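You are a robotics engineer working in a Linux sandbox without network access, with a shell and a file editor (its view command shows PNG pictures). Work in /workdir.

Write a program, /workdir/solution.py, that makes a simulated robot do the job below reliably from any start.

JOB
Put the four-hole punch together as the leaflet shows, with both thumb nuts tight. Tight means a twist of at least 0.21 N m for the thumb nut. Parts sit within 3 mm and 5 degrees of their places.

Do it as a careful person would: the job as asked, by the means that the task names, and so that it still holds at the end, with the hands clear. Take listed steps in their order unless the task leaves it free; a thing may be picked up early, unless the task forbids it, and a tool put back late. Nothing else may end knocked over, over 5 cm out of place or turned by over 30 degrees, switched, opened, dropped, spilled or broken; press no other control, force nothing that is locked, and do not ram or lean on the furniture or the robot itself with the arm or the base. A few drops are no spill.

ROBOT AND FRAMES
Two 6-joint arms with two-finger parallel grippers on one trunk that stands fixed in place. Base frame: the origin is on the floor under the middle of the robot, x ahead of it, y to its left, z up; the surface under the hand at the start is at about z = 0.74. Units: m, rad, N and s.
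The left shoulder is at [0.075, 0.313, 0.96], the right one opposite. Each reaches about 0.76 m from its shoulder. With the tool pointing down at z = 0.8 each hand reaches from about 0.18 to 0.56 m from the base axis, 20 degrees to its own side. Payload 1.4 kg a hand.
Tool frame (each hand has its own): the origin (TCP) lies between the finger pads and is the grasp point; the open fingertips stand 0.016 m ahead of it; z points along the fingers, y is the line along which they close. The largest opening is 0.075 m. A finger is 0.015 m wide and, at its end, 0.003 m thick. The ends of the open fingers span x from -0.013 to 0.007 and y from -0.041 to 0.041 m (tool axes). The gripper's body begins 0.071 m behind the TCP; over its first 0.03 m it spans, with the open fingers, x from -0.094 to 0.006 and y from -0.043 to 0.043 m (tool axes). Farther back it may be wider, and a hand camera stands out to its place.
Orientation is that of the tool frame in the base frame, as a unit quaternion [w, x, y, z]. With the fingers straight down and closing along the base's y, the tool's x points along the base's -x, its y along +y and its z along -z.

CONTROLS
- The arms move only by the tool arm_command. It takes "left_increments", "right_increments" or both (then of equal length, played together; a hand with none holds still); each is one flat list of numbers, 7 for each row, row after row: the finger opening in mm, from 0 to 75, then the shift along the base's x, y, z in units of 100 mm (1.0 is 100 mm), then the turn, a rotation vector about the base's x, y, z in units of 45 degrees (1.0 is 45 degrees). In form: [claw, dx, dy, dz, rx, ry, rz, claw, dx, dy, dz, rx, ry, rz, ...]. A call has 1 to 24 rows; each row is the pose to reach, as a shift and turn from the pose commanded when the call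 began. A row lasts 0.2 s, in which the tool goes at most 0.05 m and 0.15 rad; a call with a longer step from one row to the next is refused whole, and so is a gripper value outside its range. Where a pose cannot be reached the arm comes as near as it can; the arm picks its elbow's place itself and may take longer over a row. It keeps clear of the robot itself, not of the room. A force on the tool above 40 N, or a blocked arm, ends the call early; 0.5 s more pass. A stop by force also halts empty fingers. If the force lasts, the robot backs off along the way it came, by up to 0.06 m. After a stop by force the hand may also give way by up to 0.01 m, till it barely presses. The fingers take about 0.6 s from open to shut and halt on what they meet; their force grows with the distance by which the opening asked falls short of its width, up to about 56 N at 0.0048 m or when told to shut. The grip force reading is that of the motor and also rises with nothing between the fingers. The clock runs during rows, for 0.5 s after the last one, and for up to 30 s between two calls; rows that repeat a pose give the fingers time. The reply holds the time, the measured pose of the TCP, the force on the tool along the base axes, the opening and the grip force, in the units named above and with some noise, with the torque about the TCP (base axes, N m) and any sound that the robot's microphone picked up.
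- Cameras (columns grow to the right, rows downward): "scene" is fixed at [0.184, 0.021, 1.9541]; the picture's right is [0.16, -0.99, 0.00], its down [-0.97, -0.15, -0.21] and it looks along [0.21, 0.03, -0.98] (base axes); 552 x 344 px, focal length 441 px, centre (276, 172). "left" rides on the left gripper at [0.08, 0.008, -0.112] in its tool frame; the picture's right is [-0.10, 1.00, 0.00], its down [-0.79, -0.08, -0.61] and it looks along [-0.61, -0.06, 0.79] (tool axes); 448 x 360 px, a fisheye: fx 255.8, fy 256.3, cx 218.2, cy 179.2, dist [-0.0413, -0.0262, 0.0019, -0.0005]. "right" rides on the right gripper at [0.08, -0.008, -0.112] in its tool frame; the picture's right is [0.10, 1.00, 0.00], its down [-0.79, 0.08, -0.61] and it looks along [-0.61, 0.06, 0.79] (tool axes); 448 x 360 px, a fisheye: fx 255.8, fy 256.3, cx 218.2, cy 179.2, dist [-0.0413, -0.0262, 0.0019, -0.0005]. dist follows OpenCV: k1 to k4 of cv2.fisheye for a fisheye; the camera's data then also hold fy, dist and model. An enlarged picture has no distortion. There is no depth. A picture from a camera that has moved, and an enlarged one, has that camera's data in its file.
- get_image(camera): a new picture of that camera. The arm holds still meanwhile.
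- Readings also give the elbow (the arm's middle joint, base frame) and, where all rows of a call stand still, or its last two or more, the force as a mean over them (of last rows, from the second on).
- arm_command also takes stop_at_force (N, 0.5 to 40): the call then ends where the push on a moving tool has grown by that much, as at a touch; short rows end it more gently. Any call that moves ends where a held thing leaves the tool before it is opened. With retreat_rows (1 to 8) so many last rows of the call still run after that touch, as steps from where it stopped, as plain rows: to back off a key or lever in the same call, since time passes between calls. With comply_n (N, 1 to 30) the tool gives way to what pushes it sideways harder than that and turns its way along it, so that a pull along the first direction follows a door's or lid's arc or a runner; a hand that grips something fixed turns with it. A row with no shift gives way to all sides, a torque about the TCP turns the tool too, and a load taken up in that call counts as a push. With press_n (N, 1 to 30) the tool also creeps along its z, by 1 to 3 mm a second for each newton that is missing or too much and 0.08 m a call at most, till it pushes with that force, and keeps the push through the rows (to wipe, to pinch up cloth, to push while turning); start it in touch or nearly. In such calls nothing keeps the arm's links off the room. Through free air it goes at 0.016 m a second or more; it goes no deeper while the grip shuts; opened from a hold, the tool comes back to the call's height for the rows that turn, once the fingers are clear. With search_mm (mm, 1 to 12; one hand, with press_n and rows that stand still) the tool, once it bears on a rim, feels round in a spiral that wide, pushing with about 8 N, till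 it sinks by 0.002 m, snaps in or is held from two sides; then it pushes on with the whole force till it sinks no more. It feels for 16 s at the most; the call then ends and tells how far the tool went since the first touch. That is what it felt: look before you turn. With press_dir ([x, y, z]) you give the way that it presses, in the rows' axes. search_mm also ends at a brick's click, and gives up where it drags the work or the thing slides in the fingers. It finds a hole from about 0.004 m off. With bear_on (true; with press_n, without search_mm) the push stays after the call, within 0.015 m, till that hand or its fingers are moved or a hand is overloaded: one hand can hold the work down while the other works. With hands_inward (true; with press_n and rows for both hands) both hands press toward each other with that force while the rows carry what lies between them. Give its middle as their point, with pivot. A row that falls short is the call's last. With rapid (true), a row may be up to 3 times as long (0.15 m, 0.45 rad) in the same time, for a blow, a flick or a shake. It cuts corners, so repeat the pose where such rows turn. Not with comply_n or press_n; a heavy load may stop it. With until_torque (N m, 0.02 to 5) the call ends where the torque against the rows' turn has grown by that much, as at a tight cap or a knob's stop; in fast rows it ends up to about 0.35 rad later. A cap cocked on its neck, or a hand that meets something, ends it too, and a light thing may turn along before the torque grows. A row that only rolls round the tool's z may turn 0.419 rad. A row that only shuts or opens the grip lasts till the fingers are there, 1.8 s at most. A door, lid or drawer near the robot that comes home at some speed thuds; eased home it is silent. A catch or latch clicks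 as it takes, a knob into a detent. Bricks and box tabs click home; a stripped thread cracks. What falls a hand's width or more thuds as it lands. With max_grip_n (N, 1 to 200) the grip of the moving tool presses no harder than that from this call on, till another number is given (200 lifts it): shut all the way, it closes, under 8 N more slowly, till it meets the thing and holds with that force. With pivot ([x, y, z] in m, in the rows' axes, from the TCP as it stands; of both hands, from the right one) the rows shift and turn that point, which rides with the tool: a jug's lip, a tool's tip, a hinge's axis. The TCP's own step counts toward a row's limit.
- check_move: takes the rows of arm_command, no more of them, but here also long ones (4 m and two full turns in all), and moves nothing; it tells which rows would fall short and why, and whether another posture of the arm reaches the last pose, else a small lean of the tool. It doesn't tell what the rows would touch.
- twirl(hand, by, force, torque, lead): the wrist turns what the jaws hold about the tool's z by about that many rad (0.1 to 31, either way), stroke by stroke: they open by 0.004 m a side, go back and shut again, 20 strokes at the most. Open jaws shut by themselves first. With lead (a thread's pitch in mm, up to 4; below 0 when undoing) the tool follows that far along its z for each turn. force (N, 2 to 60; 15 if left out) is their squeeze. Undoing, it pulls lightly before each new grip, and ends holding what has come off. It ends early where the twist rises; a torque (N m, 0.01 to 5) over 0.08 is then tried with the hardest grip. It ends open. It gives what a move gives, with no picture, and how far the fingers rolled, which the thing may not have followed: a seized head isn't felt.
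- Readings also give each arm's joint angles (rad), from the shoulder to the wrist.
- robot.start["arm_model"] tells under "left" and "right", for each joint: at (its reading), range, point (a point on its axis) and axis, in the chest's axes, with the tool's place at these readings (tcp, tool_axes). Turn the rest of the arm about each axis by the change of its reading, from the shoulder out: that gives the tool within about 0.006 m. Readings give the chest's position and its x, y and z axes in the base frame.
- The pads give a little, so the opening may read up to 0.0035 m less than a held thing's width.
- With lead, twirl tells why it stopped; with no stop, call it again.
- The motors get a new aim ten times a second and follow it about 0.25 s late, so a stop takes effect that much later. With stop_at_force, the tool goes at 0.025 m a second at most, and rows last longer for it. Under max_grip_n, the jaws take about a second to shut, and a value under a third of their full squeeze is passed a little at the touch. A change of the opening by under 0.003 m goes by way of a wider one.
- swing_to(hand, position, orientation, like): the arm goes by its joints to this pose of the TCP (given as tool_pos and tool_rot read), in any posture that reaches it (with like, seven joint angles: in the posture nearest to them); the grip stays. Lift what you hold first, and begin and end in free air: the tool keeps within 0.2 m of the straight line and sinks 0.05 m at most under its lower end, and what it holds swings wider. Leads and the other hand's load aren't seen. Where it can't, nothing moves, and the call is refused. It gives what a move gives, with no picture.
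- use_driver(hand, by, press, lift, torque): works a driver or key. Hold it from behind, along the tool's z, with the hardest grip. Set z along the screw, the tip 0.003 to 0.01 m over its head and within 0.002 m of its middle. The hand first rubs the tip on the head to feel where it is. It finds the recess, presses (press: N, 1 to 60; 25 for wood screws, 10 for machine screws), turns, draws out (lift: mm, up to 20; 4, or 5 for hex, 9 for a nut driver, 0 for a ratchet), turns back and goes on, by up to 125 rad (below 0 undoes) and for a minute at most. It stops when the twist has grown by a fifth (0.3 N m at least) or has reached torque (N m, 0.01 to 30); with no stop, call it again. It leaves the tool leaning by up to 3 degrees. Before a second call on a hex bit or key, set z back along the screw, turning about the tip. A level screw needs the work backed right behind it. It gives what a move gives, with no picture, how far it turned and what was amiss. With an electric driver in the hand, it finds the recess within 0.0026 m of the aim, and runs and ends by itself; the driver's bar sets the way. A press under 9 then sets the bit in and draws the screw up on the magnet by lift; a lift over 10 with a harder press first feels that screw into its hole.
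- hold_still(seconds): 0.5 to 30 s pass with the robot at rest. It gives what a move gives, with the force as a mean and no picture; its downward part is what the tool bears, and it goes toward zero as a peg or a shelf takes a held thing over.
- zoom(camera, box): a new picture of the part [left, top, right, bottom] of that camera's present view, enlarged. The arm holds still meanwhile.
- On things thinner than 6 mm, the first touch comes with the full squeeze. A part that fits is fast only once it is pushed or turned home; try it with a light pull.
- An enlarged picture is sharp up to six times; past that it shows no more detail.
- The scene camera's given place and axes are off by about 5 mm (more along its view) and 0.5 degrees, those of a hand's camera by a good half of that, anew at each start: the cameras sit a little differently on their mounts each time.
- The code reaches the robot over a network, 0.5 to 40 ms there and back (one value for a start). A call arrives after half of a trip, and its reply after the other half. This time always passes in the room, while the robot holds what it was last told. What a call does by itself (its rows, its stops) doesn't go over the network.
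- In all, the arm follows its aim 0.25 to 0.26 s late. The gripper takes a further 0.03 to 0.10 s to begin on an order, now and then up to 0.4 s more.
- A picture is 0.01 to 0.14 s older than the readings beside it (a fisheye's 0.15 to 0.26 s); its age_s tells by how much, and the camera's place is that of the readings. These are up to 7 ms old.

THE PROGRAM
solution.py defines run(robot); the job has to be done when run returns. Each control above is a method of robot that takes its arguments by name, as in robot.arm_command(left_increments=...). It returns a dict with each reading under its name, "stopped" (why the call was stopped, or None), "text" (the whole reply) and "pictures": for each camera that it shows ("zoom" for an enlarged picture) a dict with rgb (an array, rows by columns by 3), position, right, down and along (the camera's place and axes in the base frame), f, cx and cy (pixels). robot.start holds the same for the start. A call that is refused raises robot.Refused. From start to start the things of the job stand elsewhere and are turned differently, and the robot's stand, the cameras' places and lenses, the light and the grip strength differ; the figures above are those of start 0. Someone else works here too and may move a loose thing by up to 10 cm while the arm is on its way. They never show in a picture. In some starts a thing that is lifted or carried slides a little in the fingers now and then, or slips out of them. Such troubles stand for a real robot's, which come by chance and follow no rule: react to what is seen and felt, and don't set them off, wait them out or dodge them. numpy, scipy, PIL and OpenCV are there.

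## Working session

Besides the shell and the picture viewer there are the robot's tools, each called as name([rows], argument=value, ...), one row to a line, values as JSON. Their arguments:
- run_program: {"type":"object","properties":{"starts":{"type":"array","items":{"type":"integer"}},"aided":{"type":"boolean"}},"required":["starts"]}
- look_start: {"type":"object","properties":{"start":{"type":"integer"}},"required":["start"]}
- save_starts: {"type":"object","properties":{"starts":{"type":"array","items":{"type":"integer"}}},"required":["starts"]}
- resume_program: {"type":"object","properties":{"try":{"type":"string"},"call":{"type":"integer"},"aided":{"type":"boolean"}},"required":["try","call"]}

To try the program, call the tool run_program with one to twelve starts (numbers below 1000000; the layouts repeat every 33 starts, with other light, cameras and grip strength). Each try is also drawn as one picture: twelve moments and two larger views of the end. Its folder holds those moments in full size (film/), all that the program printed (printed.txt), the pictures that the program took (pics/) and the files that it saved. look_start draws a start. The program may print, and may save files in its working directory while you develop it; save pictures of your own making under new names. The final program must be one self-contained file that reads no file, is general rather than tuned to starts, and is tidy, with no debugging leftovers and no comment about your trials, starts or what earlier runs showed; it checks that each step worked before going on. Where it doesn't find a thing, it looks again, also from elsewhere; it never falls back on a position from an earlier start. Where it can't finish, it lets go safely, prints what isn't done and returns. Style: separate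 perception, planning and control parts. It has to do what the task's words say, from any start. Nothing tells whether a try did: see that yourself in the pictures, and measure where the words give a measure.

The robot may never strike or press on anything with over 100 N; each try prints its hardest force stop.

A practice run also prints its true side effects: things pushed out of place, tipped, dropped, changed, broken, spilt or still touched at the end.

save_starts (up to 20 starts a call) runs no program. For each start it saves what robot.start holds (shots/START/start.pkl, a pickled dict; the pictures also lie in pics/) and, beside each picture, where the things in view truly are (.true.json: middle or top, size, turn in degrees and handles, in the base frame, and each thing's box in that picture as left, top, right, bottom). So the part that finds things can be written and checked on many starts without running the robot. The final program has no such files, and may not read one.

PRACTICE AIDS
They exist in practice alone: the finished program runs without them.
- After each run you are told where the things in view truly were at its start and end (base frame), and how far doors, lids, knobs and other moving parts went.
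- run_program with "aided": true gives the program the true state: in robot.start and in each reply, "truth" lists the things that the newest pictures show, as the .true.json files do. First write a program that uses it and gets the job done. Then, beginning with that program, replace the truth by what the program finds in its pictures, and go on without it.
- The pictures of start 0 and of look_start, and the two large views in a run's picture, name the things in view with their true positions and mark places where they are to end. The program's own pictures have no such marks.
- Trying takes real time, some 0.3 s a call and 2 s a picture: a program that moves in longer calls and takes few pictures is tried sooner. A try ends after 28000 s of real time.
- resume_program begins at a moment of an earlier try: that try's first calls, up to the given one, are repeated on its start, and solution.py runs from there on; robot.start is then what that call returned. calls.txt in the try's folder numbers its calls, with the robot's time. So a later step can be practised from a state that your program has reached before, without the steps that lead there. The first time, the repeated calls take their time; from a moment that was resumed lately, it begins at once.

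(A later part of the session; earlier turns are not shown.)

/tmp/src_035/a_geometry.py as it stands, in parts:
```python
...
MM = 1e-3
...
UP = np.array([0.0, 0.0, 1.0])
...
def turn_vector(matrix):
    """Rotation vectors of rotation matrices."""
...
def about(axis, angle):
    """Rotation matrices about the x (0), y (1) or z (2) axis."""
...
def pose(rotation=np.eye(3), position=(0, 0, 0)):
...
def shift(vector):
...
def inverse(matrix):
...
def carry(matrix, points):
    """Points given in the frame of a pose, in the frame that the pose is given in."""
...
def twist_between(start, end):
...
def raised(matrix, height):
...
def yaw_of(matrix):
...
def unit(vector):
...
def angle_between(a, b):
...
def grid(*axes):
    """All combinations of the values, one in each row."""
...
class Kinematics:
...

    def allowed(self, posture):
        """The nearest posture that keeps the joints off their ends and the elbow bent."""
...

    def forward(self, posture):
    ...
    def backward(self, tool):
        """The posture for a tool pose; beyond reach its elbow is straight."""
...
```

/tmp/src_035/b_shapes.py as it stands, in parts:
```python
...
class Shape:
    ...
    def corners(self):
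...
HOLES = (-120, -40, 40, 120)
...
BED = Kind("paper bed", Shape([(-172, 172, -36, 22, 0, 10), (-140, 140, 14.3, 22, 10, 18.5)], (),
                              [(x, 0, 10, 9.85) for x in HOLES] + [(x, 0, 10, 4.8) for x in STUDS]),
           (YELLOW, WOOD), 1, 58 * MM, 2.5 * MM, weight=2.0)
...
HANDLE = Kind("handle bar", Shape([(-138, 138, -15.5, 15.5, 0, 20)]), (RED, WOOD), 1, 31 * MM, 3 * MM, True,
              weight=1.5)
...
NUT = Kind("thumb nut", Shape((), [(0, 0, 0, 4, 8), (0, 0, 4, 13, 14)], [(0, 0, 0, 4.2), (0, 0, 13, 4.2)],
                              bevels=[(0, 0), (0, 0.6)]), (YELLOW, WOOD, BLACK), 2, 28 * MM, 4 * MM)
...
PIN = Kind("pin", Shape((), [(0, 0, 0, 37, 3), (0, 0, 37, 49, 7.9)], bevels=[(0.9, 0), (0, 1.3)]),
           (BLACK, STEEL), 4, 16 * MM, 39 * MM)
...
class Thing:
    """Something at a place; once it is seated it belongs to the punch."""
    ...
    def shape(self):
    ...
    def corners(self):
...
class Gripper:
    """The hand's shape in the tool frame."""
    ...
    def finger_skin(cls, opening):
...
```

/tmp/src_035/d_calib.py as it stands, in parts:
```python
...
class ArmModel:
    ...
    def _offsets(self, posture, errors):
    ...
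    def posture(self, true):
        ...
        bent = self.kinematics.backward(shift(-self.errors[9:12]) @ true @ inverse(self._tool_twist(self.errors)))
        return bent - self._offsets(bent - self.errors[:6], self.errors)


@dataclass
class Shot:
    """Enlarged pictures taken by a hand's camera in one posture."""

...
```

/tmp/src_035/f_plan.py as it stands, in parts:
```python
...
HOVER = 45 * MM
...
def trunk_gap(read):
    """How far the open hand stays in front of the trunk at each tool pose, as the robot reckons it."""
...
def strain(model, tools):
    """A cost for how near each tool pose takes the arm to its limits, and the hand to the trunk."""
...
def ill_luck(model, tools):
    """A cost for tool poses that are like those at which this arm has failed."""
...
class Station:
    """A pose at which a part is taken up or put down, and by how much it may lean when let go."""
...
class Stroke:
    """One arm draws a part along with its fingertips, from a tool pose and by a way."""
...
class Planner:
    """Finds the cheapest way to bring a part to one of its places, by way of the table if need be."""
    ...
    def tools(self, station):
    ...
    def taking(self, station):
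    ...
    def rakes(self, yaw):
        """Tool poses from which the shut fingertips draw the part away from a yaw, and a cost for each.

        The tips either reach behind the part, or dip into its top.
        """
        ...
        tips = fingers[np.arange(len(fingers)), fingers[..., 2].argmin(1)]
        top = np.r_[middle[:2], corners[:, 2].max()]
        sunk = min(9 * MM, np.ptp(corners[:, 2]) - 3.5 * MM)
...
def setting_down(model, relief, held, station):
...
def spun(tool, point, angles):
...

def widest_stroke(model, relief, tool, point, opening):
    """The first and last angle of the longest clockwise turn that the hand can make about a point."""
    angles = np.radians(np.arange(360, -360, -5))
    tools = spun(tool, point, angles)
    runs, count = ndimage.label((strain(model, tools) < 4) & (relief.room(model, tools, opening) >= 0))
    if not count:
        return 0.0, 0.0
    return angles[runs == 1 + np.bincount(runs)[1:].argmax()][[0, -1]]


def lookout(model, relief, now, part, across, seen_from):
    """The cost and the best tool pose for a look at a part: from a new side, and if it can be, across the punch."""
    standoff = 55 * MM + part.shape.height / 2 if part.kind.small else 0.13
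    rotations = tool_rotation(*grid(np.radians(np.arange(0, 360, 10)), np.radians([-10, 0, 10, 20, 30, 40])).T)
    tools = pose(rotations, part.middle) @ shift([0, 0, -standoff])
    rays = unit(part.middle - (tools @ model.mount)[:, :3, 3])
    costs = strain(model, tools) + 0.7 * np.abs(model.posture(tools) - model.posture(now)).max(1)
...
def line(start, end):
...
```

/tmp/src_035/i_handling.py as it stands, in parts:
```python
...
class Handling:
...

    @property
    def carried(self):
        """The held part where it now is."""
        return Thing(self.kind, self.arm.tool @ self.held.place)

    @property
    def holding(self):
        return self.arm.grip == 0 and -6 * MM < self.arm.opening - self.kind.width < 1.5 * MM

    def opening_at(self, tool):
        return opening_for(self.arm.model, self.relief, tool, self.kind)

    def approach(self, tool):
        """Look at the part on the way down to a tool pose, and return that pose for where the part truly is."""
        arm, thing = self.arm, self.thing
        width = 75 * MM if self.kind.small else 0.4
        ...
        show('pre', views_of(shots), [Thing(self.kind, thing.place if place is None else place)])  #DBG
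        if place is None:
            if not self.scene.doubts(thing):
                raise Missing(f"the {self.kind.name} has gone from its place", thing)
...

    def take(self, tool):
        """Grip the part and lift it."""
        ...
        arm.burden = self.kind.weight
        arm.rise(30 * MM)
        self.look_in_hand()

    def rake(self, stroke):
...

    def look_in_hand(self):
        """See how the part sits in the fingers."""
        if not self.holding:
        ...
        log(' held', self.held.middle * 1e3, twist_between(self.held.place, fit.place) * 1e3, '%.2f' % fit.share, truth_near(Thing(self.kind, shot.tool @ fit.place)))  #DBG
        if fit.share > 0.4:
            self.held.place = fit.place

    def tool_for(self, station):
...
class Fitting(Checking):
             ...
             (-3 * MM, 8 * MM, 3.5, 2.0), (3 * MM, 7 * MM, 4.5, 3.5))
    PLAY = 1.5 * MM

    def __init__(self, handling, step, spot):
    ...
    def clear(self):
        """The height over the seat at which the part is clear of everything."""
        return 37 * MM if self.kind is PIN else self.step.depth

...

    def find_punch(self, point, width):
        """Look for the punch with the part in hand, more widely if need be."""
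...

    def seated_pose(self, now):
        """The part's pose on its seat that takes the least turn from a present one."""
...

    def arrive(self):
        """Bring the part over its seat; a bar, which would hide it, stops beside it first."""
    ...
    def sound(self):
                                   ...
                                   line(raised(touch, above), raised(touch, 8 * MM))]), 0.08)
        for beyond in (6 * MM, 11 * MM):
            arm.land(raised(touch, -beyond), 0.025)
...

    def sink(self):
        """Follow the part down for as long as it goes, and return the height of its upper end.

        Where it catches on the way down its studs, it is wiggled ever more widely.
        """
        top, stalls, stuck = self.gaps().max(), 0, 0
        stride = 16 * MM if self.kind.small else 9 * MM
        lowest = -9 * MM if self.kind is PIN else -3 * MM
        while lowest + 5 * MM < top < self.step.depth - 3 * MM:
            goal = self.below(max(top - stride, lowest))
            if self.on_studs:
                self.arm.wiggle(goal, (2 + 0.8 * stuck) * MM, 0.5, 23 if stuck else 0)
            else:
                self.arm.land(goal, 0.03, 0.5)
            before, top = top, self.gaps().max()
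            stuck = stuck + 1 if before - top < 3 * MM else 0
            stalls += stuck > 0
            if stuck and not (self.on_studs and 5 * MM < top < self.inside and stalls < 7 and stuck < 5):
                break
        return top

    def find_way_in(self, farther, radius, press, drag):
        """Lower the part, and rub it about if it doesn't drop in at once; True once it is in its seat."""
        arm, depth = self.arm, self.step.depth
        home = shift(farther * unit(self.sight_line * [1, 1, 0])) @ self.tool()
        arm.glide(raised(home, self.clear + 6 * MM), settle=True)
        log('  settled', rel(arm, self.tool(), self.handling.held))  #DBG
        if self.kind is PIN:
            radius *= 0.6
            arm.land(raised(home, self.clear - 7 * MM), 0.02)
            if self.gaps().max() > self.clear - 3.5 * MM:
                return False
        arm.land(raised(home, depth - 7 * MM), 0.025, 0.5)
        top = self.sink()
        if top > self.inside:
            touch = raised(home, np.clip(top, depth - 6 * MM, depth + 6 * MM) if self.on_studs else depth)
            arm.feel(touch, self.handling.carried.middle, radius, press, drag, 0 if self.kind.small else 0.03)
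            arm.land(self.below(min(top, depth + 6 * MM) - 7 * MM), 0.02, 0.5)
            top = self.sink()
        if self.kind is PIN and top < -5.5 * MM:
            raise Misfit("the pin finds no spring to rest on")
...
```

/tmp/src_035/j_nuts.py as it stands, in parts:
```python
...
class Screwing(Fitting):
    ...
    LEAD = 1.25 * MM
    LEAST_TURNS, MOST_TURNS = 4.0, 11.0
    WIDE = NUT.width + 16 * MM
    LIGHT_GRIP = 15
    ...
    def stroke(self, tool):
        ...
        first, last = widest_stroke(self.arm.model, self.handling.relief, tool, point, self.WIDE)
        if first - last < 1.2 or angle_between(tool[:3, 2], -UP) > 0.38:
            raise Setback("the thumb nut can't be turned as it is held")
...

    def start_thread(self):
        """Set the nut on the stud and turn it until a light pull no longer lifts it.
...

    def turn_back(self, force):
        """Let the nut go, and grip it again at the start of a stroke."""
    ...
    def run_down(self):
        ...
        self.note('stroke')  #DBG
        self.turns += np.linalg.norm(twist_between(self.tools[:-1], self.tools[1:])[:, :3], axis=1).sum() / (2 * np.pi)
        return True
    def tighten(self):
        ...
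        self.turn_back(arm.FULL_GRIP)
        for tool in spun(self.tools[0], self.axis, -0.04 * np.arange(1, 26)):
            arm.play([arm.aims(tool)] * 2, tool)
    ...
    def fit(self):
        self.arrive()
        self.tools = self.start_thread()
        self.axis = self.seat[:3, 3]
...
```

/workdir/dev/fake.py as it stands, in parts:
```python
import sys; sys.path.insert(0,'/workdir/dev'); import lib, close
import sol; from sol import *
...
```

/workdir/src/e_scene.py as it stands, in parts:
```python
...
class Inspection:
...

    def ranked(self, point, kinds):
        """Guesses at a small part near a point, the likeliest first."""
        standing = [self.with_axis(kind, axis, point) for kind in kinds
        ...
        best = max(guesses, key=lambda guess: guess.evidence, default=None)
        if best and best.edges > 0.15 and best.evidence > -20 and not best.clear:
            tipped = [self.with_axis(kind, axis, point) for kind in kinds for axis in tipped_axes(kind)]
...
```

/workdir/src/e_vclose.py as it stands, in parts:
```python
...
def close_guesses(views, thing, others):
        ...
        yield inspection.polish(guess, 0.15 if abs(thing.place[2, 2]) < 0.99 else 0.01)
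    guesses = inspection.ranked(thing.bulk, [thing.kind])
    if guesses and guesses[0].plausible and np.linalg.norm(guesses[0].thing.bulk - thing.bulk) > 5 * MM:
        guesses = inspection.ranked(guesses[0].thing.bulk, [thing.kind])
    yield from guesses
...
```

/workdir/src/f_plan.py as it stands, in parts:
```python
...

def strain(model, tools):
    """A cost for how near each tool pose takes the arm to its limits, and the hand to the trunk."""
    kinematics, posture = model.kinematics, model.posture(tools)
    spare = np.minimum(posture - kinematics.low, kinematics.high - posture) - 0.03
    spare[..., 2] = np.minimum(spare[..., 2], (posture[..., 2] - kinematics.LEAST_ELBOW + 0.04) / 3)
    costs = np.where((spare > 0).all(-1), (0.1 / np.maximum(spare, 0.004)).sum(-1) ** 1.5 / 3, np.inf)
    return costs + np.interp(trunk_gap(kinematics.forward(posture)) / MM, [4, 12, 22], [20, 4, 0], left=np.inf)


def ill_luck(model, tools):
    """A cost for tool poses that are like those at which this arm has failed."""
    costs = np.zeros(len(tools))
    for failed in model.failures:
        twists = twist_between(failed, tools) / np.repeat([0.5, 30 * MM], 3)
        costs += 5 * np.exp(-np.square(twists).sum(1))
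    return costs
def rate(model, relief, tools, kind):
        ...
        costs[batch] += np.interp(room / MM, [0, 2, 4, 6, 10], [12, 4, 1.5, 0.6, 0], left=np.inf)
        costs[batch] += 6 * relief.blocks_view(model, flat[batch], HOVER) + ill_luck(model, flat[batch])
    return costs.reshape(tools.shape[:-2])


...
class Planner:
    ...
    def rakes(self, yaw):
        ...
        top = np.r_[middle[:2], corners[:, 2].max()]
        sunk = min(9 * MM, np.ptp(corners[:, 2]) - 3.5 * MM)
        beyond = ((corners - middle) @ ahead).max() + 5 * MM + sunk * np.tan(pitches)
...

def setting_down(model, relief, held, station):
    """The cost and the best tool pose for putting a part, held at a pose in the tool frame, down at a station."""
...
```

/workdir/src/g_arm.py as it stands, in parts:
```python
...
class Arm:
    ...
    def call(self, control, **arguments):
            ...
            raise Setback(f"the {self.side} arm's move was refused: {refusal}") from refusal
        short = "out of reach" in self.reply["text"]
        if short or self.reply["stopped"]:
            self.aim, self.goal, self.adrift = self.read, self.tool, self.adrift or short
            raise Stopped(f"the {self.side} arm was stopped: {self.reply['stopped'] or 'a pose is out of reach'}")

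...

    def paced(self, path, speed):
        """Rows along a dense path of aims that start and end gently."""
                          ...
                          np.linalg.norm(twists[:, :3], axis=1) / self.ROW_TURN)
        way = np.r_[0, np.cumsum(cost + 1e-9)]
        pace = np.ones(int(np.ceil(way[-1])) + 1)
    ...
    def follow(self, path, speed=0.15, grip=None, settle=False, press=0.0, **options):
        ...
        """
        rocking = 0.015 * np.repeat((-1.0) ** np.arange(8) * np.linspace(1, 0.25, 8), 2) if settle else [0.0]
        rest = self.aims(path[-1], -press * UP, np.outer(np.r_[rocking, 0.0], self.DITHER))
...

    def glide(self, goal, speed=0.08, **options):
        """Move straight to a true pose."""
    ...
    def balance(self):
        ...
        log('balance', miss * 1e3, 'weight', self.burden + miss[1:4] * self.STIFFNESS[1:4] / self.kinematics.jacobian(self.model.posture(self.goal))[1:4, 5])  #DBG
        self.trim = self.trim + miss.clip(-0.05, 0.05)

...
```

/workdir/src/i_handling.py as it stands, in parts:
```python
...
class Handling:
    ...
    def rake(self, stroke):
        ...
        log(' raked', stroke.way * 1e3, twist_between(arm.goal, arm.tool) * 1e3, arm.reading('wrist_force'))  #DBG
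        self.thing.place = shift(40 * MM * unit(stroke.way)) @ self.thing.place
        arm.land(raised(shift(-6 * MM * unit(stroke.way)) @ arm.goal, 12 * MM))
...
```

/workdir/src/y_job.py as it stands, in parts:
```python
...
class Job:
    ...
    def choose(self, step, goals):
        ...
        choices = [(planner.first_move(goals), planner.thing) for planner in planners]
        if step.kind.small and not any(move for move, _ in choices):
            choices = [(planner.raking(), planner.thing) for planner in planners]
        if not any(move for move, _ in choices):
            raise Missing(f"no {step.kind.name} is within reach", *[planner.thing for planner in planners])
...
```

```bash
cd /workdir; cat > /tmp/w/e1.py <<'EOF'
import sys; sys.path.insert(0,'/workdir/dev')
from ed import *
# --- true-posture limits
sub('a_geometry.py','''    def allowed(self, posture):''','''    def spare(self, posture):
        """How far each joint is from its nearer end."""
        return np.minimum(posture - self.low, self.high - posture)

    def allowed(self, posture):''')
sub('d_calib.py','''        return bent - self._offsets(bent - self.errors[:6], self.errors)
''','''        return bent - self._offsets(bent - self.errors[:6], self.errors)

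    def outstretched(self, true):
        """Whether the arm is so straight at true tool poses that a fast move leaves it shaking."""
        return (self.posture(true)[..., 2] < 0.65) | (self.kinematics.backward(true)[..., 2] < 0.5)
''')
between('f_plan.py','def strain(model, tools):','def ill_luck(','''def strain(model, tools):
    """A cost for how near each tool pose takes the arm to its limits, and the hand to the trunk.

    The limits hold both for the posture that is commanded and for the one that the arm truly takes.
    """
    kinematics, posture, true = model.kinematics, model.posture(tools), model.kinematics.backward(tools)
    spare = np.minimum(kinematics.spare(posture) - 0.03, kinematics.spare(true) + 0.01)
    spare[..., 2] = np.minimum(spare[..., 2], (posture[..., 2] - kinematics.LEAST_ELBOW + 0.04) / 3)
    costs = np.where((spare > 0).all(-1), (0.1 / np.maximum(spare, 0.004)).sum(-1) ** 1.5 / 3, np.inf)
    beyond_reach = np.linalg.norm((kinematics.forward(true) - tools)[..., :3, 3], axis=-1)
    costs += np.interp(true[..., 2], [0, 0.3, 0.5], [10, 2, 0]) + 2 * beyond_reach / MM
    return costs + np.interp(trunk_gap(kinematics.forward(posture)) / MM, [4, 12, 22], [20, 4, 0], left=np.inf)


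''')
sub('f_plan.py','''        costs[batch] += 6 * relief.blocks_view(model, flat[batch], HOVER) + ill_luck(model, flat[batch])
''','''        costs[batch] += 6 * relief.blocks_view(model, flat[batch], HOVER) + ill_luck(model, flat[batch])
        costs[batch] += 0.3 * strain(model, raised(flat[batch], 1.5 * HOVER)).clip(0, 20)
''')
# --- shaking
between('g_arm.py','    def paced(self, path, speed):','        way = np.r_[0, np.cumsum','''    def paced(self, path, speeds):
        """Rows along a dense path of aims that start and end gently."""
        path = np.concatenate([self.aim[None], path])
        twists = twist_between(path[:-1], path[1:])
        cost = np.maximum(np.linalg.norm(twists[:, 3:], axis=1) / np.minimum(self.ROW_SHIFT, 0.2 * speeds),
                          np.linalg.norm(twists[:, :3], axis=1) / self.ROW_TURN)
''')
between('g_arm.py','''        rocking = 0.015 *''','''    def glide(''','''        outstretched = self.model.outstretched(path)
        rows = self.paced(self.aims(path, -press * UP), np.where(outstretched, min(speed, 0.09), speed))
        rocking = 0.015 * np.repeat((-1.0) ** np.arange(8) * np.linspace(1, 0.25, 8), 2) if settle else [0.0]
        rocking = np.r_[rocking, np.zeros(5 if outstretched[-10:].any() else 1)]
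        rest = self.aims(path[-1], -press * UP, np.outer(rocking, self.DITHER))
        self.play(np.concatenate([rows, rest]), path[-1], grip, **options)

''')
sub('g_arm.py','''        short = "out of reach" in self.reply["text"]
        if short or self.reply["stopped"]:
            self.aim, self.goal, self.adrift = self.read, self.tool, self.adrift or short
''','''        if self.reply["stopped"] or "out of reach" in self.reply["text"]:
            self.aim, self.goal, self.adrift = self.read, self.tool, True
''')
sub('g_arm.py','''        self.trim = self.trim + miss.clip(-0.05, 0.05)''','''        if strain(self.model, self.goal) < 8:
            self.trim = self.trim + miss.clip(-0.05, 0.05)''')
# --- close look
sub('e_scene.py','''    def ranked(self, point, kinds):
        """Guesses at a small part near a point, the likeliest first."""''','''    def ranked(self, point, kinds, thorough=False):
        """Guesses at a small part near a point, the likeliest first; one that clearly stands is rarely doubted."""''')
sub('e_scene.py','''best.evidence > -20 and not best.clear:''','''best.evidence > -20 and (thorough or not best.clear):''')
sub('e_vclose.py','''inspection.ranked(thing.bulk, [thing.kind])''','''inspection.ranked(thing.bulk, [thing.kind], True)''')
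sub('e_vclose.py','''inspection.ranked(guesses[0].thing.bulk, [thing.kind])''','''inspection.ranked(guesses[0].thing.bulk, [thing.kind], True)''')
# --- rakes
between('f_plan.py','''        sunk = min(9 * MM, np.ptp(corners[:, 2]) - 3.5 * MM)''','def setting_down(','''        sunk = min(9 * MM if self.kind.small else np.inf, np.ptp(corners[:, 2]) - 3.5 * MM)
        beyond = ((corners - middle) @ ahead).max() + 5 * MM + sunk * np.tan(pitches)
        behind, dipped = top - sunk * UP + np.outer(beyond, ahead), top - 5 * MM * UP + 2 * MM * ahead
        costs = pitches + (pitches / 0.55) ** 4
        return (pose(np.concatenate([rotations] * 2), np.vstack([behind - tips, dipped - tips])),
                np.r_[costs, costs + (12 if self.kind.small else np.inf)])

    def raking(self):
        """A stroke that draws a part which no grasp reaches to a better place; a bar is drawn across its length."""
        strokes = []
        across = yaw_of(self.thing.place) + np.array([-1, 1]) * np.pi / 2
        for yaw, model in itertools.product(np.radians(np.arange(0, 360, 10)) if self.kind.small else across, self.models):
            ways = np.outer([-45 * MM, -32 * MM, -20 * MM], about(2, yaw)[:, 0])
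            ways = ways[self.relief.depths(shift(ways) @ self.start.place, self.kind.shape.skin)[0] < 3 * MM]
            if not len(ways):
                continue
            way, (tools, costs) = ways[0], self.rakes(yaw)
            costs = costs + strain(model, tools) + strain(model, shift(way) @ tools) + ill_luck(model, tools)
            for part in (0, 0.5, 1) if np.isfinite(costs.min()) else ():
                costs[self.relief.room(model, shift(part * way) @ tools, 0) < 2 * MM] = np.inf
            if np.isfinite(costs.min()):
                to_go = min(self.taking(Station(shift(way) @ self.start.place)).min(), 60) - 500 * np.linalg.norm(way)
                strokes.append(Stroke(model, tools[costs.argmin()], way, costs.min() + to_go))
        return min(strokes, key=lambda stroke: stroke.cost, default=None)


''')
sub('y_job.py','''        if step.kind.small and not any(move for move, _ in choices):''','''        if not any(move for move, _ in choices):''')
sub('i_handling.py','''shift(40 * MM * unit(stroke.way)) @ self.thing.place''','''shift(stroke.way - 6 * MM * unit(stroke.way)) @ self.thing.place''')
EOF
python3 /tmp/w/e1.py; cat dev/ed.py; cat /tmp/w/pk.py | head -30
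```

```text
def sub(f,a,b):
    f='/workdir/src/'+f; s=open(f).read(); assert s.count(a)==1,(f,s.count(a),a); open(f,'w').write(s.replace(a,b))
def between(f,a,b,new):
    f='/workdir/src/'+f; s=open(f).read(); i=s.index(a); j=s.index(b,i) if b else len(s); open(f,'w').write(s[:i]+new+s[j:])
import re,glob,numpy as np,collections
R=collections.defaultdict(list)
for f in sorted(glob.glob('runs/03[45]_start*/log.txt')):
    L=open(f).read().split('\n'); cur=None
    for l in L:
        if 'PICK' in l: cur=dict(kind=re.search(r'PICK (.*?) (left|right)',l).group(1),s=f[5:-8],call=l[11:15],tilt=int(re.search(r'tilt (\d+)',l).group(1)))
        elif cur is None: continue
        elif '  fit ' in l: cur['fit']=float(l.split('fit')[1].split()[0])
        elif ' close ' in l: cur['ev']=l.split('close')[1].split('[')[0]
        elif ' held ' in l and 'fit' in cur: cur['held']=float(re.search(r'\] (\d\.\d\d)',l).group(1)); R[cur['kind']].append(cur); cur=None
        elif 'SETBACK' in l and 'fit' in cur: cur['held']=-1; cur['why']=l[-20:]; R[cur['kind']].append(cur); cur=None
for k,v in R.items():
    ok=[c['fit'] for c in v if c['held']>0]; print(k,len(ok),np.percentile(ok,[0,5,25,50,75]))
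    for c in v:
        if c['fit']<0.6 or c['held']<0.7: print('   ',c)
```

```bash
cd /workdir; cat > /tmp/w/e2.py <<'EOF'
import sys; sys.path.insert(0,'/workdir/dev')
from ed import *
H='i_handling.py'
between(H,'''        if place is None:
            if not self.scene.doubts(thing):''','''    def take(self, tool):''','''        if place is None and self.scene.doubts(thing):
            return tool
        if place is None and not (self.kind.small and self.look_around(tool)):
            raise Missing(f"the {self.kind.name} has gone from its place", thing)
        if place is not None:
            motion, middle = place @ inverse(thing.place), thing.middle
            log(' delta', twist_between(thing.place, place) * 1e3, truth_near(Thing(self.kind, place)))  #DBG
            thing.place = place
            if np.linalg.norm(turn_vector(motion)) < 0.2 and np.linalg.norm(thing.middle - middle) < 12 * MM:
                return motion @ tool
        raise Setback(f"the {self.kind.name} lies differently")

    def look_around(self, tool):
        """Look for a small part that may have got a little way from a tool pose; True if it is found."""
        arm, thing = self.arm, self.thing
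        arm.pause(1.0)
        shots = [arm.look(thing.middle, 0.2)]
        arm.glide(raised(tool, 0.11))
        shots.append(arm.look(thing.middle, 0.24))
        keep('around', shots, kind=self.kind.name, place=thing.place, things=[(t.kind.name, t.place, t.seated) for t in self.others]); DBG['n'] += 1  #DBG
        for part in find_small_parts(shots, self.others, {self.kind: 1}, self.scene.chances()):
            log(' around', (part.middle - thing.middle) * 1e3, 'tilt %.0f' % np.degrees(part.tilt), truth_near(part))  #DBG
            self.scene.vacated.append(thing.middle)
            thing.place = part.place
            return True
        return False

''')
sub(H,'''        arm.rise(30 * MM)
        self.look_in_hand()
''','''        arm.rise(30 * MM)
        self.look_in_hand(first=True)
''')
sub(H,'''    def look_in_hand(self):
        """See how the part sits in the fingers."""''','''    def look_in_hand(self, first=False):
        """See how the part sits in the fingers; a bar is seen too roughly to tell that it has moved a little."""''')
sub(H,'''        if fit.share > 0.4:
            self.held.place = fit.place
''','''        moved = np.linalg.norm(main_axis(Thing(self.kind, fit.place)) - main_axis(self.held), axis=1).max()
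        if fit.share > 0.4 and (first or self.kind.small or moved > 4 * MM):
            self.held.place = fit.place
''')
sub(H,'''    PLAY = 1.5 * MM
''','''    HANDLE_TRIES = tuple((farther * MM, 4 * MM, 3.0, 1.5) for farther in (0, 4, -4, 8, -8, 1.5, 12, -12))
    PLAY = 1.5 * MM
    SPRING_TOP = 37 * MM
''')
sub(H,'''        return 37 * MM if self.kind is PIN else self.step.depth''','''        return self.SPRING_TOP + 6 * MM if self.kind is PIN else self.step.depth''')
between(H,'''    def find_punch(self, point, width):''','''    def seated_pose(''','''    @property
    def away(self):
        """The level direction away from the camera; for a bar, along its length."""
        along = self.seat[:3, 0] * np.sign(self.seat[:3, 0] @ self.sight_line)
        return unit(self.sight_line * [1, 1, 0]) if self.kind.small else along

    def find_punch(self, point, width):
        """Look for the punch with the part in hand, more widely if need be."""
        for scale in (1, 2):
            if self.look_at_punch(point, scale * width, scale * 7 * MM, [self.handling.carried]):
                return
            self.arm.pause(1.0)
        raise Misfit("the punch isn't seen")

''')
sub(H,'for beyond in (6 * MM, 11 * MM):','for beyond in (6 * MM, 11 * MM, 15 * MM):')
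between(H,'''    def sink(self):''',None,'''    def sink(self):
        """Follow the part down for as long as it goes, and return the heights of its ends.

        Where it catches on the way down its studs, it is in turn rubbed lightly and wiggled ever more widely.
        """
        gaps, stalls, stuck = self.gaps(), 0, 0
        stride = 16 * MM if self.kind.small else 9 * MM
        lowest = -9 * MM if self.kind is PIN else -3 * MM
        while lowest + 5 * MM < (top := gaps.max()) < self.step.depth - 3 * MM:
            if stuck % 2:
                self.arm.feel(self.below(gaps.mean()), self.handling.carried.middle, 3 * MM, 1.0, 2.0,
                              0 if self.kind.small else 0.015, rows=23)
            goal = self.below(max(top - stride, lowest))
            if self.on_studs:
                self.arm.wiggle(goal, (2 + 0.8 * stuck) * MM, 0.5, 23 if stuck else 0)
            else:
                self.arm.land(goal, 0.03, 0.5)
            gaps = self.gaps()
            stuck = stuck + 1 if top - gaps.max() < 3 * MM else 0
            stalls += stuck > 0
            if stuck and not (self.on_studs and 5 * MM < gaps.max() < self.inside and stalls < 8 and stuck < 5):
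                break
        return gaps

    def find_way_in(self, farther, radius, press, drag):
        """Lower the part, and rub it about if it doesn't drop in at once; True once it is in its seat."""
        arm, depth = self.arm, self.step.depth
        home = shift(farther * self.away) @ self.tool()
        arm.glide(raised(home, self.clear + 6 * MM), settle=True)
        log('  settled', rel(arm, self.tool(), self.handling.held))  #DBG
        if self.kind is PIN:
            radius *= 0.6
            arm.land(raised(home, self.SPRING_TOP - 7 * MM), 0.02)
            if self.gaps().max() > self.SPRING_TOP - 3.5 * MM:
                return False
        arm.land(raised(home, depth - 7 * MM), 0.025, 0.5)
        gaps = self.sink()
        if (top := gaps.max()) > self.inside:
            touch = raised(home, np.clip(top, depth - 6 * MM, depth + 6 * MM) if self.on_studs else depth)
            arm.feel(touch, self.handling.carried.middle, radius, press, drag, 0 if self.kind.small else 0.03)
            arm.land(self.below(min(top, depth + 6 * MM) - 7 * MM), 0.02, 0.5)
            gaps = self.sink()
        if self.kind is PIN and gaps.mean() < -5.5 * MM:
            raise Misfit("the pin finds no spring to rest on")
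        return gaps.mean() < (6.5 * MM if self.on_studs else self.inside)

    def fit(self):
        self.arrive()
        for way in self.HANDLE_TRIES if self.kind is HANDLE else self.TRIES:
            self.line_up()
            if not self.on_studs:
                self.sound()
            if self.find_way_in(*way):
                self.handling.let_go()
                return
            self.arm.glide(self.below(self.clear + 20 * MM))
        self.arm.model.failures.append(self.tool())
        raise Misfit(f"the {self.kind.name} doesn't go into its seat")
''')
between('f_plan.py','def widest_stroke(','def lookout(','''def widest_stroke(model, relief, tool, point, opening):
    """The first and last angle of the longest clockwise turn that the hand can make about a point.

    More strain is put up with where that turn would be short.
    """
    angles, first, last = np.radians(np.arange(360, -360, -5)), 0.0, 0.0
    tools = spun(tool, point, angles)
    costs = np.where(relief.room(model, tools, opening) >= 0, strain(model, tools), np.inf)
    for tolerable in (4, 12):
        runs, count = ndimage.label(costs < costs.min() + tolerable)
        if count and first - last < np.pi:
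            first, last = angles[runs == 1 + np.bincount(runs)[1:].argmax()][[0, -1]]
    return first, last


''')
N='j_nuts.py'
sub(N,'''    LEAST_TURNS, MOST_TURNS = 4.0, 11.0
''','''    TURNS_TO_TAKE, LEAST_TURNS, MOST_TURNS = 0.6, 4.0, 11.0
''')
sub(N,'if first - last < 1.2 or','if first - last < 0.5 or')
sub(N,'''    def arrive(self):''','''    @property
    def sweep(self):
        """The angle of the present stroke."""
        return np.linalg.norm(twist_between(self.tools[:-1], self.tools[1:])[:, :3], axis=1).sum()

    def arrive(self):''')
between(N,'''    def start_thread(self):''','''    def turn_back(''','''    def turn_on(self, strokes):
        """Turn the nut through some strokes while pressing it on its stud."""
        arm, tools = self.arm, self.tools
        for again in range(strokes):
            if again:
                nut = self.handling.carried.place
                self.turn_back(self.LIGHT_GRIP)
                self.handling.held.place = inverse(arm.tool) @ nut
            arm.trace(np.concatenate([line(a, b)[[4, 9]] for a, b in zip(tools, tools[1:])]), -2.0 * UP)
            self.note('turned %d' % len(tools))  #DBG

    def start_thread(self):
        """Set the nut on the stud and turn it until a light pull no longer lifts it.

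        Leaves the stroke at a height at which the fingers hold the nut all the way down and clear the guide bar.
        """
        arm, depth = self.arm, self.step.depth
        for attempt, (farther, radius, press, drag) in enumerate(self.TRIES):
            self.line_up()
            stroke = self.stroke(self.tool())
            self.tools = tools = shift(farther * self.away + (depth - 3 * MM) * UP) @ stroke
            arm.follow(raised(tools[:1], 9 * MM), settle=True)
            arm.land(tools[0], 0.02, 1.5)
            self.note('landed')  #DBG
            if attempt:
                arm.feel(raised(tools[0], 3 * MM), self.seat[:3, 3], 0.7 * radius, press, drag, rows=23)
                self.note('felt')  #DBG
            self.turn_on(max(1, round(2 * np.pi * self.TURNS_TO_TAKE / self.sweep)) if attempt else 1)
            before = arm.tool
            arm.land(raised(before, 9 * MM), 0.02)
            self.note('pulled')  #DBG
            if arm.tool[2, 3] - before[2, 3] < 3.5 * MM:
                arm.land(before)
                face = (before @ self.handling.held.place)[2, 3]
                tips = carry(before, Gripper.finger_skin(NUT.width))[:, 2].min() - face
                log('  nut h %.1f' % (tips * 1e3))  #DBG
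                self.tools = raised(stroke, before[2, 3] - stroke[-1, 2, 3] + 3.2 * MM - tips)
                return
            arm.rise(17 * MM)
            arm.follow(raised(tools[::-1], 23 * MM))
        raise Misfit("the thumb nut doesn't take on its thread")

''')
sub(N,'''self.turns += np.linalg.norm(twist_between(self.tools[:-1], self.tools[1:])[:, :3], axis=1).sum() / (2 * np.pi)''','''self.turns += self.sweep / (2 * np.pi)''')
sub(N,'''-0.04 * np.arange(1, 26)):''','''-np.arange(0.04, min(self.sweep, 1.0), 0.04)):''')
sub(N,'''        self.tools = self.start_thread()''','''        self.start_thread()''')
EOF
python3 /tmp/w/e2.py; python3 build.py; cat /tmp/w/ld.py; OMP_NUM_THREADS=1 python3 dev/fake.py 030_start0 2>&1 | tail -5; tail -3 /tmp/w/log.txt
```

```text
3257 lines
import sys; sys.path.insert(0,'/workdir/dev'); import lib, close, glob
from sol import *
import sol
def load(kind,pat,runs=('033_start0','033_start9','033_start12')):
    out=[]
    for run in runs:
        scene=close.load(run); M={a.side=='left':a.model for a in scene.arms}
        for f in sorted(glob.glob('runs/%s/dbg/%s*.pkl'%(run,pat))):
            D=pickle.load(open(f,'rb'))
            if kind is None or D.get('kind')==kind:
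                if 'shots' in D: D['shots']=[Shot(M[bool(l)],p,o,pics) for l,p,o,pics in D['shots']]
                D['file']=f; D['scene']=scene; D['n']=int(f[-8:-4]); D['run']=run[4:]; out.append(D)
    return out
def sheet(ims,cols=4,size=400):
    ims=[cv2.resize(i,(size,size)) for i in ims]; ims+=[0*ims[0]]*(-len(ims)%cols)
    cv2.imwrite('/tmp/w/s.png',np.vstack([np.hstack(ims[i:i+cols]) for i in range(0,len(ims),cols)])[:,:,::-1])
def draw(v,shape,place,text='',others=()):
    im=v.rgb.copy()
    for u in Trace.of(v,shape,place,others).pixels: cv2.circle(im,(int(u[0]),int(u[1])),1,(255,0,255),-1)
    cv2.putText(im,text,(3,16),0,.55,(255,0,0),1); return im
932.9000000000003 673 72.021442317
  928   72  672  ref 0.90 300 [0. 0. 0. 0. 0. 0.] sd [4.8 5.  8.5 1.4 1.  1.5]
  928   72  672  done handle bar 152 2 0.90 [0. 0. 0. 0. 0. 0.] True no truth
  928   72  672 SEATED handle bar
```

```bash
cd /workdir; cat > dev/plan.py <<'EOF'
import sys; sys.path.insert(0,'/workdir/dev'); import lib, close, glob
from sol import *
DBG['dir']='/tmp/w'
for run in sys.argv[1:]:
    scene=close.load(run); job=Job(scene); out=[]; n=0; t0=time.process_time()
    while job.open_steps() and n<45:
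        n+=1; step=job.open_steps()[0]
        goals={s:Station(seat,final=True) for s,seat in job.seats(step).items()}
        try: move,thing=job.choose(step,list(goals.values()))
        except Missing:
            out.append('!!NO %s %s'%(step.kind.name,[tuple((t.middle[:2]*1e3).round()) for t in scene.all(step.kind) if not t.seated]))
            for t in [t for t in scene.all(step.kind) if not t.seated]: scene.things.remove(t)
            for seat in job.seats(step).values(): scene.things.append(Thing(step.kind,seat,True))
            continue
        m=move.model; s='%s%s%.0f'%(step.kind.name[:3],'L' if m is scene.arms[0].model else 'R',move.cost)
        if isinstance(move,Stroke): thing.place=shift(move.way)@thing.place; s='RAKE'+s+'p%.0f'%np.degrees(angle_between(move.tool[:3,2],-UP))
        else:
            held=Thing(thing.kind,inverse(move.tool)@thing.place); relief=Relief(scene.besides(thing))
            c,tool=setting_down(m,relief,held,move.station)
            if move.station.final:
                thing.place,thing.seated=move.station.place,True
                s+='/e%.2f,%.2f'%(m.posture(tool)[2],m.kinematics.backward(tool)[2]) if m.outstretched(tool) else ''
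                s+='/p%.0f'%np.degrees(a) if (a:=angle_between(tool[:3,2],-UP))>0.3 else ''
                if step.kind is NUT: a,b=widest_stroke(m,relief,tool,thing.place[:3,3],44*MM); s+='/%.0f°'%np.degrees(a-b)
            else: thing.place=move.station.place; s='('+s+')'
        out.append(s)
    print(run,'%.0fs'%(time.process_time()-t0),' '.join(out),flush=True)
EOF
ls runs | grep -E "^03[0345]" | tr '\n' ' '; (OMP_NUM_THREADS=1 python3 dev/plan.py 035_start{1,2,3,4,6,7,8} > /tmp/w/p1.txt 2>&1 & OMP_NUM_THREADS=1 python3 dev/plan.py 035_start{10,11,14,16,17} 034_start0 033_start9 033_start12 > /tmp/w/p2.txt 2>&1; wait); cat /tmp/w/p1.txt /tmp/w/p2.txt
```

```text
030_start0 030_start1 030_start11 030_start12 030_start16 030_start18 030_start2 030_start3 030_start5 030_start7 030_start8 030_start9 033_start0 033_start12 033_start5 033_start9 034_start0 034_start5 035_start1 035_start10 035_start11 035_start14 035_start16 035_start17 035_start2 035_start3 035_start4 035_start6 035_start7 035_start8 035_start1 54s dieL1 dieL3 dieR4/p30 dieL11/p53 (papL6) papR1 colR2 colL4 guiR1 (thuR7) thuR1/235° (thuR26) (thuR19) thuR13/60° sprL2 sprL3/p23 sprL6/p38 (sprL41) sprR1 pinR1 pinR1 pinR1 pinR6/p38 hanR1
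035_start2 27s dieR1 dieL1 dieL2 (dieL14) dieR1 (papL8) papR1 colL2 colL10/p45 guiR2 thuR1/240° (thuR7) thuL1/235° sprL1 sprR1 sprL2 sprL7/p38 pinR1 pinR2 pinR5/p30 pinR8/p45 hanR2
035_start3 18s dieL1 dieL1 dieL2 dieL6/p38 (papL7) papL1 colL2 colL6/p30 guiR2 thuR1/235° (thuR6) thuL1/240° sprL1 sprR1 sprL1 sprL3/p23 pinR1 pinR2 pinR3/p23 pinR5/p30 hanR2
035_start4 17s dieL2 dieL3/p23 dieL5/p30 dieL9/p45 papR1 colL3 colR8/p38 guiR2 thuR2/235° (thuR8) thuL1/235° sprL2 sprL3/p23 sprL5/p30 sprL9/p45 pinR1 pinR1 pinR2 pinR4/p23 hanR2
035_start6 17s dieL1 dieL1 dieL2 dieL6/p30 !!NO paper bed [(np.float64(221.0), np.float64(3.0))] colL2 colL6/e0.63,0.67/p23 guiR2 thuR1/235° (thuR7) thuL1/235° sprL1 sprL2 sprL2 sprL4/p23 pinR1 pinR2 pinR4/p23 pinR7/p38 hanR6/p23
035_start7 24s dieL1 dieL3 dieL6/p38 dieL6/p38 papL2 colL2 colR4 guiR10/e0.61,0.74/p38 thuR11/215° (thuR7) thuL1/235° sprL1 sprL2 sprL3/p23 sprL6/p30 pinR3/p23 pinR6/p38 pinR11/p53 pinR15/p60 hanR12/p45
035_start8 38s dieL2 dieR3 dieR3/p23 dieL3/p23 (papL14) papR8/e0.52,0.62/p30 colL3 (colL9) colR3 guiR11/e0.58,0.65/p38 (thuR9) thuL3/225° thuR13/200° sprL2 sprR3/p23 sprL6/p30 RAKEsprL-9p55 sprL12/p53 pinR3/p23 pinR6/p38 pinR9/p45 pinR11/p53 (hanR14) hanL8/p38
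035_start10 36s dieL1 dieL1 dieR3/p23 dieL4/p30 papL1 colL2 colL4/p23 guiR2 thuR1/235° thuL2/240° sprL1 sprL1 sprL1 sprL3 pinR1 pinR2 pinR3 (pinR37) pinL12/p53 hanR2
035_start11 41s dieR1 dieR1 dieR1 dieL6/p38 (papL7) papR1 colR3 colL4 guiR1 (thuR7) thuR1/240° RAKEthuR-9p55 (thuR17) thuL10/210° sprL3/p23 sprL6/p38 sprL10/p45 (sprL18) sprR1 pinR1 pinR3 pinR6/p38 pinR13/p53 hanR2
035_start14 19s dieL1 dieL1 dieL1 dieL2 papL1 colL2 colL4 guiR6/p30 thuR1/240° (thuR6) thuL1/235° sprL1 sprL1 sprL6/p30 sprL7/p30 pinR1 pinR1 pinR3/p23 pinL4/p30 hanR2
035_start16 40s dieR1 dieR4/p30 dieL7/p38 (dieL15) (dieL8) dieR1 (papR8) papR2 colL5/e0.64,0.78 !!NO collar [] guiR1 thuR1/235° thuR13/90° sprR1 sprR1 sprR2 sprR5/p30 pinR1 pinR1 pinR1 pinR10/p45 hanR2
035_start17 22s dieL1 dieL1 dieL3/p23 dieL4/p30 papL1 colL10/p45 RAKEcolL2p55 (colL9) colL2 guiR1 thuR1/240° (thuR7) thuL1/240° sprL1 sprL1 sprL1 sprL3/p23 pinR1 pinR1 pinR2 !!NO pin [] hanR2
034_start0 51s dieL1 dieL1 dieL2 dieL4/p30 papL2 colL2 colL11/p45 guiR5/p30 thuL1/240° thuR3/235° sprL1 sprL2 sprL3/p23 sprL6/p38 pinR2 pinR11/p53 (pinR36) pinR11/p53 (pinR48) pinR11/p53 hanR7/p38
033_start9 17s dieL1 dieR3/p23 dieL4/p30 dieL7/p38 papL4/p23 colL2 colL11/p45 guiR2 (thuR8) thuR1/235° (thuR8) thuL1/235° sprL2 sprL3/p23 sprR4/p23 sprL5/p30 pinR1 pinR2 pinR3/p23 pinR8/p38 hanR3
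033_start12 9s dieL1 dieL2 dieL3/p23 dieL5/p30 papL2 colL2 colL8/p38 guiR2 thuR1/235° (thuR7) thuL1/240° sprL1 sprL2 sprL5/p23 sprL6/p30 pinR1 pinR3/p23 pinR4/p30 pinR6/p38 hanR3/p23
```

```bash
cd /workdir; cat > /tmp/w/rk.py <<'EOF'
import sys; sys.path.insert(0,'/workdir/dev'); import lib, close, glob
from sol import *
DBG['dir']='/tmp/w'
scene=close.load('035_start6'); bed=scene.all(BED)[0]
P=Planner([a.model for a in scene.arms],bed,scene.besides(bed),scene.bare)
print(bed.place, bed.corners.min(0)*1e3, bed.corners.max(0)*1e3)
for t in scene.things:
    if np.linalg.norm(t.middle[:2]-bed.middle[:2])<0.25: print(t.kind.name,t.middle*1e3)
for yaw in yaw_of(bed.place)+np.array([-1,1])*np.pi/2:
    ways=np.outer([-45*MM,-32*MM,-20*MM,0],about(2,yaw)[:,0])
    print('yaw',np.degrees(yaw),P.relief.depths(shift(ways)@P.start.place,BED.shape.skin)[0]*1e3)
    tools,c=P.rakes(yaw)
    for m in P.models:
        s=strain(m,tools)[:91].reshape(13,7); r=P.relief.room(m,tools,0)[:91].reshape(13,7)
        print(np.c_[s,r*1e3,trunk_gap(tools[:91]).reshape(13,7)*1e3][::2])
EOF
OMP_NUM_THREADS=1 python3 /tmp/w/rk.py
```

```text
[[-0.1  1.   0.   0.2]
 [-1.  -0.1  0.   0. ]
 [ 0.   0.   1.   0.7]
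 [ 0.   0.   0.   1. ]] [ 176.3 -171.2  740. ] [265.7 176.7 758.5]
robot [-16.5   0.  908. ]
base [455.6  28.  773. ]
paper bed [221.    2.7 749.2]
thumb nut [353.6 -74.7 749.7]
yaw -185.28492130253264 [0. 0. 0. 0.]
[[  inf   inf   inf   inf   inf   inf   inf  -1.   -1.   -1.   -1.   -1.   -1.   -1.  -50.3 -74.4 -88.3 -72.7 -77.5 -60.  -41.3]
 [  inf   inf   inf   inf   inf   inf   inf  -1.   -1.   -1.   -1.   -1.   -1.   -1.  -43.3 -72.2 -89.5 -73.6 -77.5 -55.9 -34.3]
 [  inf   inf   inf   inf   inf   inf   inf  -1.   -1.   -1.   -1.   -1.   -1.   -1.  -32.1 -59.7 -75.9 -59.1 -64.3 -43.4 -23.9]
 [  inf   inf   inf   inf   inf   inf   inf  -1.   -1.   -1.   -1.   -1.   -1.   -1.  -20.1 -45.4 -60.  -42.8 -49.  -29.5 -18.4]
 [  inf   inf   inf   inf   inf   inf   inf   0.   -1.   -1.   -1.   -1.   -1.    0.  -17.  -30.3 -42.8 -25.8 -32.6 -21.6 -16.9]
 [  inf   inf   inf   inf   inf   inf   inf  -1.   -1.   -1.   -1.   -1.   -1.   -1.  -18.9 -20.2 -15.8 -11.  -19.6 -19.7 -19. ]
 [  inf   inf   inf   inf   inf   inf   inf  -1.   -1.   -1.   -1.   -1.   -1.   -1.  -22.9 -24.3 -20.5  -4.1 -19.8 -23.7 -23.7]]
[[  inf   inf   inf   inf   inf   inf   inf  -1.   -1.   -1.   -1.   -1.   -1.   -1.  -50.3 -74.4 -88.3 -72.7 -77.5 -60.  -41.3]
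 [  inf   inf   inf   inf   inf   inf   inf  -1.   -1.   -1.   -1.   -1.   -1.   -1.  -43.3 -72.2 -89.5 -73.6 -77.5 -55.9 -34.3]
 [  inf   inf   inf   inf   inf   inf   inf  -1.   -1.   -1.   -1.   -1.   -1.   -1.  -32.1 -59.7 -75.9 -59.1 -64.3 -43.4 -23.9]
 [  inf   inf   inf   inf   inf   inf   inf  -1.   -1.   -1.   -1.   -1.   -1.   -1.  -20.1 -45.4 -60.  -42.8 -49.  -29.5 -18.4]
 [  inf   inf   inf   inf   inf   inf   inf   0.   -1.   -1.   -1.   -1.   -1.    0.  -17.  -30.3 -42.8 -25.8 -32.6 -21.6 -16.9]
 [  inf   inf   inf   inf   inf   inf   inf  -1.   -1.   -1.   -1.   -1.   -1.   -1.  -18.9 -20.2 -15.8 -11.  -19.6 -19.7 -19. ]
 [  inf   inf   inf   inf   inf   inf   inf  -1.   -1.   -1.   -1.   -1.   -1.   -1.  -22.9 -24.3 -20.5  -4.1 -19.8 -23.7 -23.7]]
yaw -5.2849213025326645 [122. 122. 122.   0.]
[[  inf  18.    2.2   0.2   0.2   0.2   1.7  10.   10.   -1.   -1.    6.   10.   10.   26.4  33.5  47.7  68.1  30.8  23.8  17.4]
 [  inf   inf   9.7   inf   0.2   0.2   3.7  10.    2.   -1.   -1.   -1.   10.   10.   21.3  32.2   6.2  -9.5  23.8  21.9  12.3]
 [  inf   inf   inf   inf  10.4   0.4   4.1   4.   -1.   -1.   -1.   -1.    6.    2.   15.8  14.  -10.7 -25.5   6.5  16.2   6.7]
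 [  inf   inf   inf   inf   inf   4.1   inf  -1.   -1.   -1.   -1.   -1.   -1.   -1.   -0.6  -2.3 -24.3 -37.4  -7.5  10.1  -4.8]
 [  inf   inf   inf   inf   inf   inf   inf  -1.   -1.   -1.   -1.   -1.   -1.   -1.  -29.7 -16.4 -33.5 -44.5 -18.6 -17.6 -41.5]
 [  inf   inf   inf   inf   inf   inf   inf  -1.   -1.   -1.   -1.   -1.   -1.   -1.  -66.1 -52.3 -39.5 -46.3 -28.9 -59.9 -65.1]
 [  inf   inf   inf   inf   inf   inf   inf  -1.   -1.   -1.   -1.   -1.   -1.   -1.  -74.6 -63.4 -51.2 -52.  -63.8 -71.1 -74.8]]
[[  0.2   0.2   0.2   inf   0.3   inf   inf  10.   10.    0.   -1.    2.   10.   10.   26.4  33.5  47.7  68.1  30.8  23.8  17.4]
 [  1.1   0.2  19.9   inf   0.3   inf   inf  10.   10.   -1.   -1.   -1.   10.   10.   21.3  32.2   6.2  -9.5  23.8  21.9  12.3]
 [  3.1   7.    inf   inf  17.1   inf   inf   6.   -1.   -1.   -1.   -1.    0.    2.   15.8  14.  -10.7 -25.5   6.5  16.2   6.7]
 [  inf   inf   inf   inf   inf   inf   inf  -1.   -1.   -1.   -1.   -1.   -1.   -1.   -0.6  -2.3 -24.3 -37.4  -7.5  10.1  -4.8]
 [  inf   inf   inf   inf   inf   inf   inf  -1.   -1.   -1.   -1.   -1.   -1.   -1.  -29.7 -16.4 -33.5 -44.5 -18.6 -17.6 -41.5]
 [  inf   inf   inf   inf   inf   inf   inf  -1.   -1.   -1.   -1.   -1.   -1.   -1.  -66.1 -52.3 -39.5 -46.3 -28.9 -59.9 -65.1]
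 [  inf   inf   inf   inf   inf   inf   inf  -1.   -1.   -1.   -1.   -1.   -1.   -1.  -74.6 -63.4 -51.2 -52.  -63.8 -71.1 -74.8]]
```

```bash
cd /workdir; cat > /tmp/w/e3.py <<'EOF'
import sys; sys.path.insert(0,'/workdir/dev')
from ed import *
between('f_plan.py','''        top = np.r_[middle[:2], corners[:, 2].max()]''','    def raking(self):','''        holes = np.r_[middle[:2], corners[:, 2].max()][None] if self.kind.small else carry(
            self.thing.place, grid(np.multiply(HOLES[1:3], MM), [0], self.kind.shape.boxes[0, 2, 1:]))
        sunk = min(9 * MM, holes[0, 2] - corners[:, 2].min() - 3.5 * MM)
        beyond = ((corners - middle) @ ahead).max() + 5 * MM + sunk * np.tan(pitches)
        points = [holes.mean(0) * UP + middle * (1 - UP) - sunk * UP + np.outer(beyond, ahead) - tips]
        points += [hole - 5 * MM * UP + 2 * MM * ahead - tips for hole in holes]
        costs = pitches + (pitches / 0.55) ** 4 + 12 * (np.arange(len(points)) > 0)[:, None]
        return pose(np.concatenate([rotations] * len(points)), np.vstack(points)), costs.ravel()

''')
sub('f_plan.py','''[holes.mean(0) * UP + middle * (1 - UP) - sunk * UP + np.outer(beyond, ahead) - tips]''','''[np.r_[middle[:2], holes[0, 2] - sunk] + np.outer(beyond, ahead) - tips]''')
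sub('f_plan.py','The tips either reach behind the part, or dip into its top.','The tips either reach behind the part, or dip into a hole in its top.')
EOF
python3 /tmp/w/e3.py; python3 build.py; OMP_NUM_THREADS=1 python3 dev/plan.py 035_start6 035_start17 035_start8 2>&1 | tail
```

```text
3258 lines
035_start6 13s dieL1 dieL1 dieL2 dieL6/p30 RAKEpapL-9p25 papL2 colL2 colL6/e0.63,0.67/p23 guiR2 thuR1/235° (thuR7) thuL1/235° sprL1 sprL2 sprL2 sprL4/p23 pinR1 pinR2 pinR4/p23 pinR7/p38 hanR6/p23
035_start17 15s dieL1 dieL1 dieL3/p23 dieL4/p30 papL1 colL10/p45 RAKEcolL2p55 (colL9) colL2 guiR1 thuR1/240° (thuR7) thuL1/240° sprL1 sprL1 sprL1 sprL3/p23 pinR1 pinR1 pinR2 !!NO pin [] hanR2
035_start8 24s dieL2 dieR3 dieR3/p23 dieL3/p23 (papL14) papR8/e0.52,0.62/p30 colL3 (colL9) colR3 guiR11/e0.58,0.65/p38 (thuR9) thuL3/225° thuR13/200° sprL2 sprR3/p23 sprL6/p30 RAKEsprL-9p55 sprL12/p53 pinR3/p23 pinR6/p38 pinR9/p45 pinR11/p53 (hanR14) hanL8/p38
```

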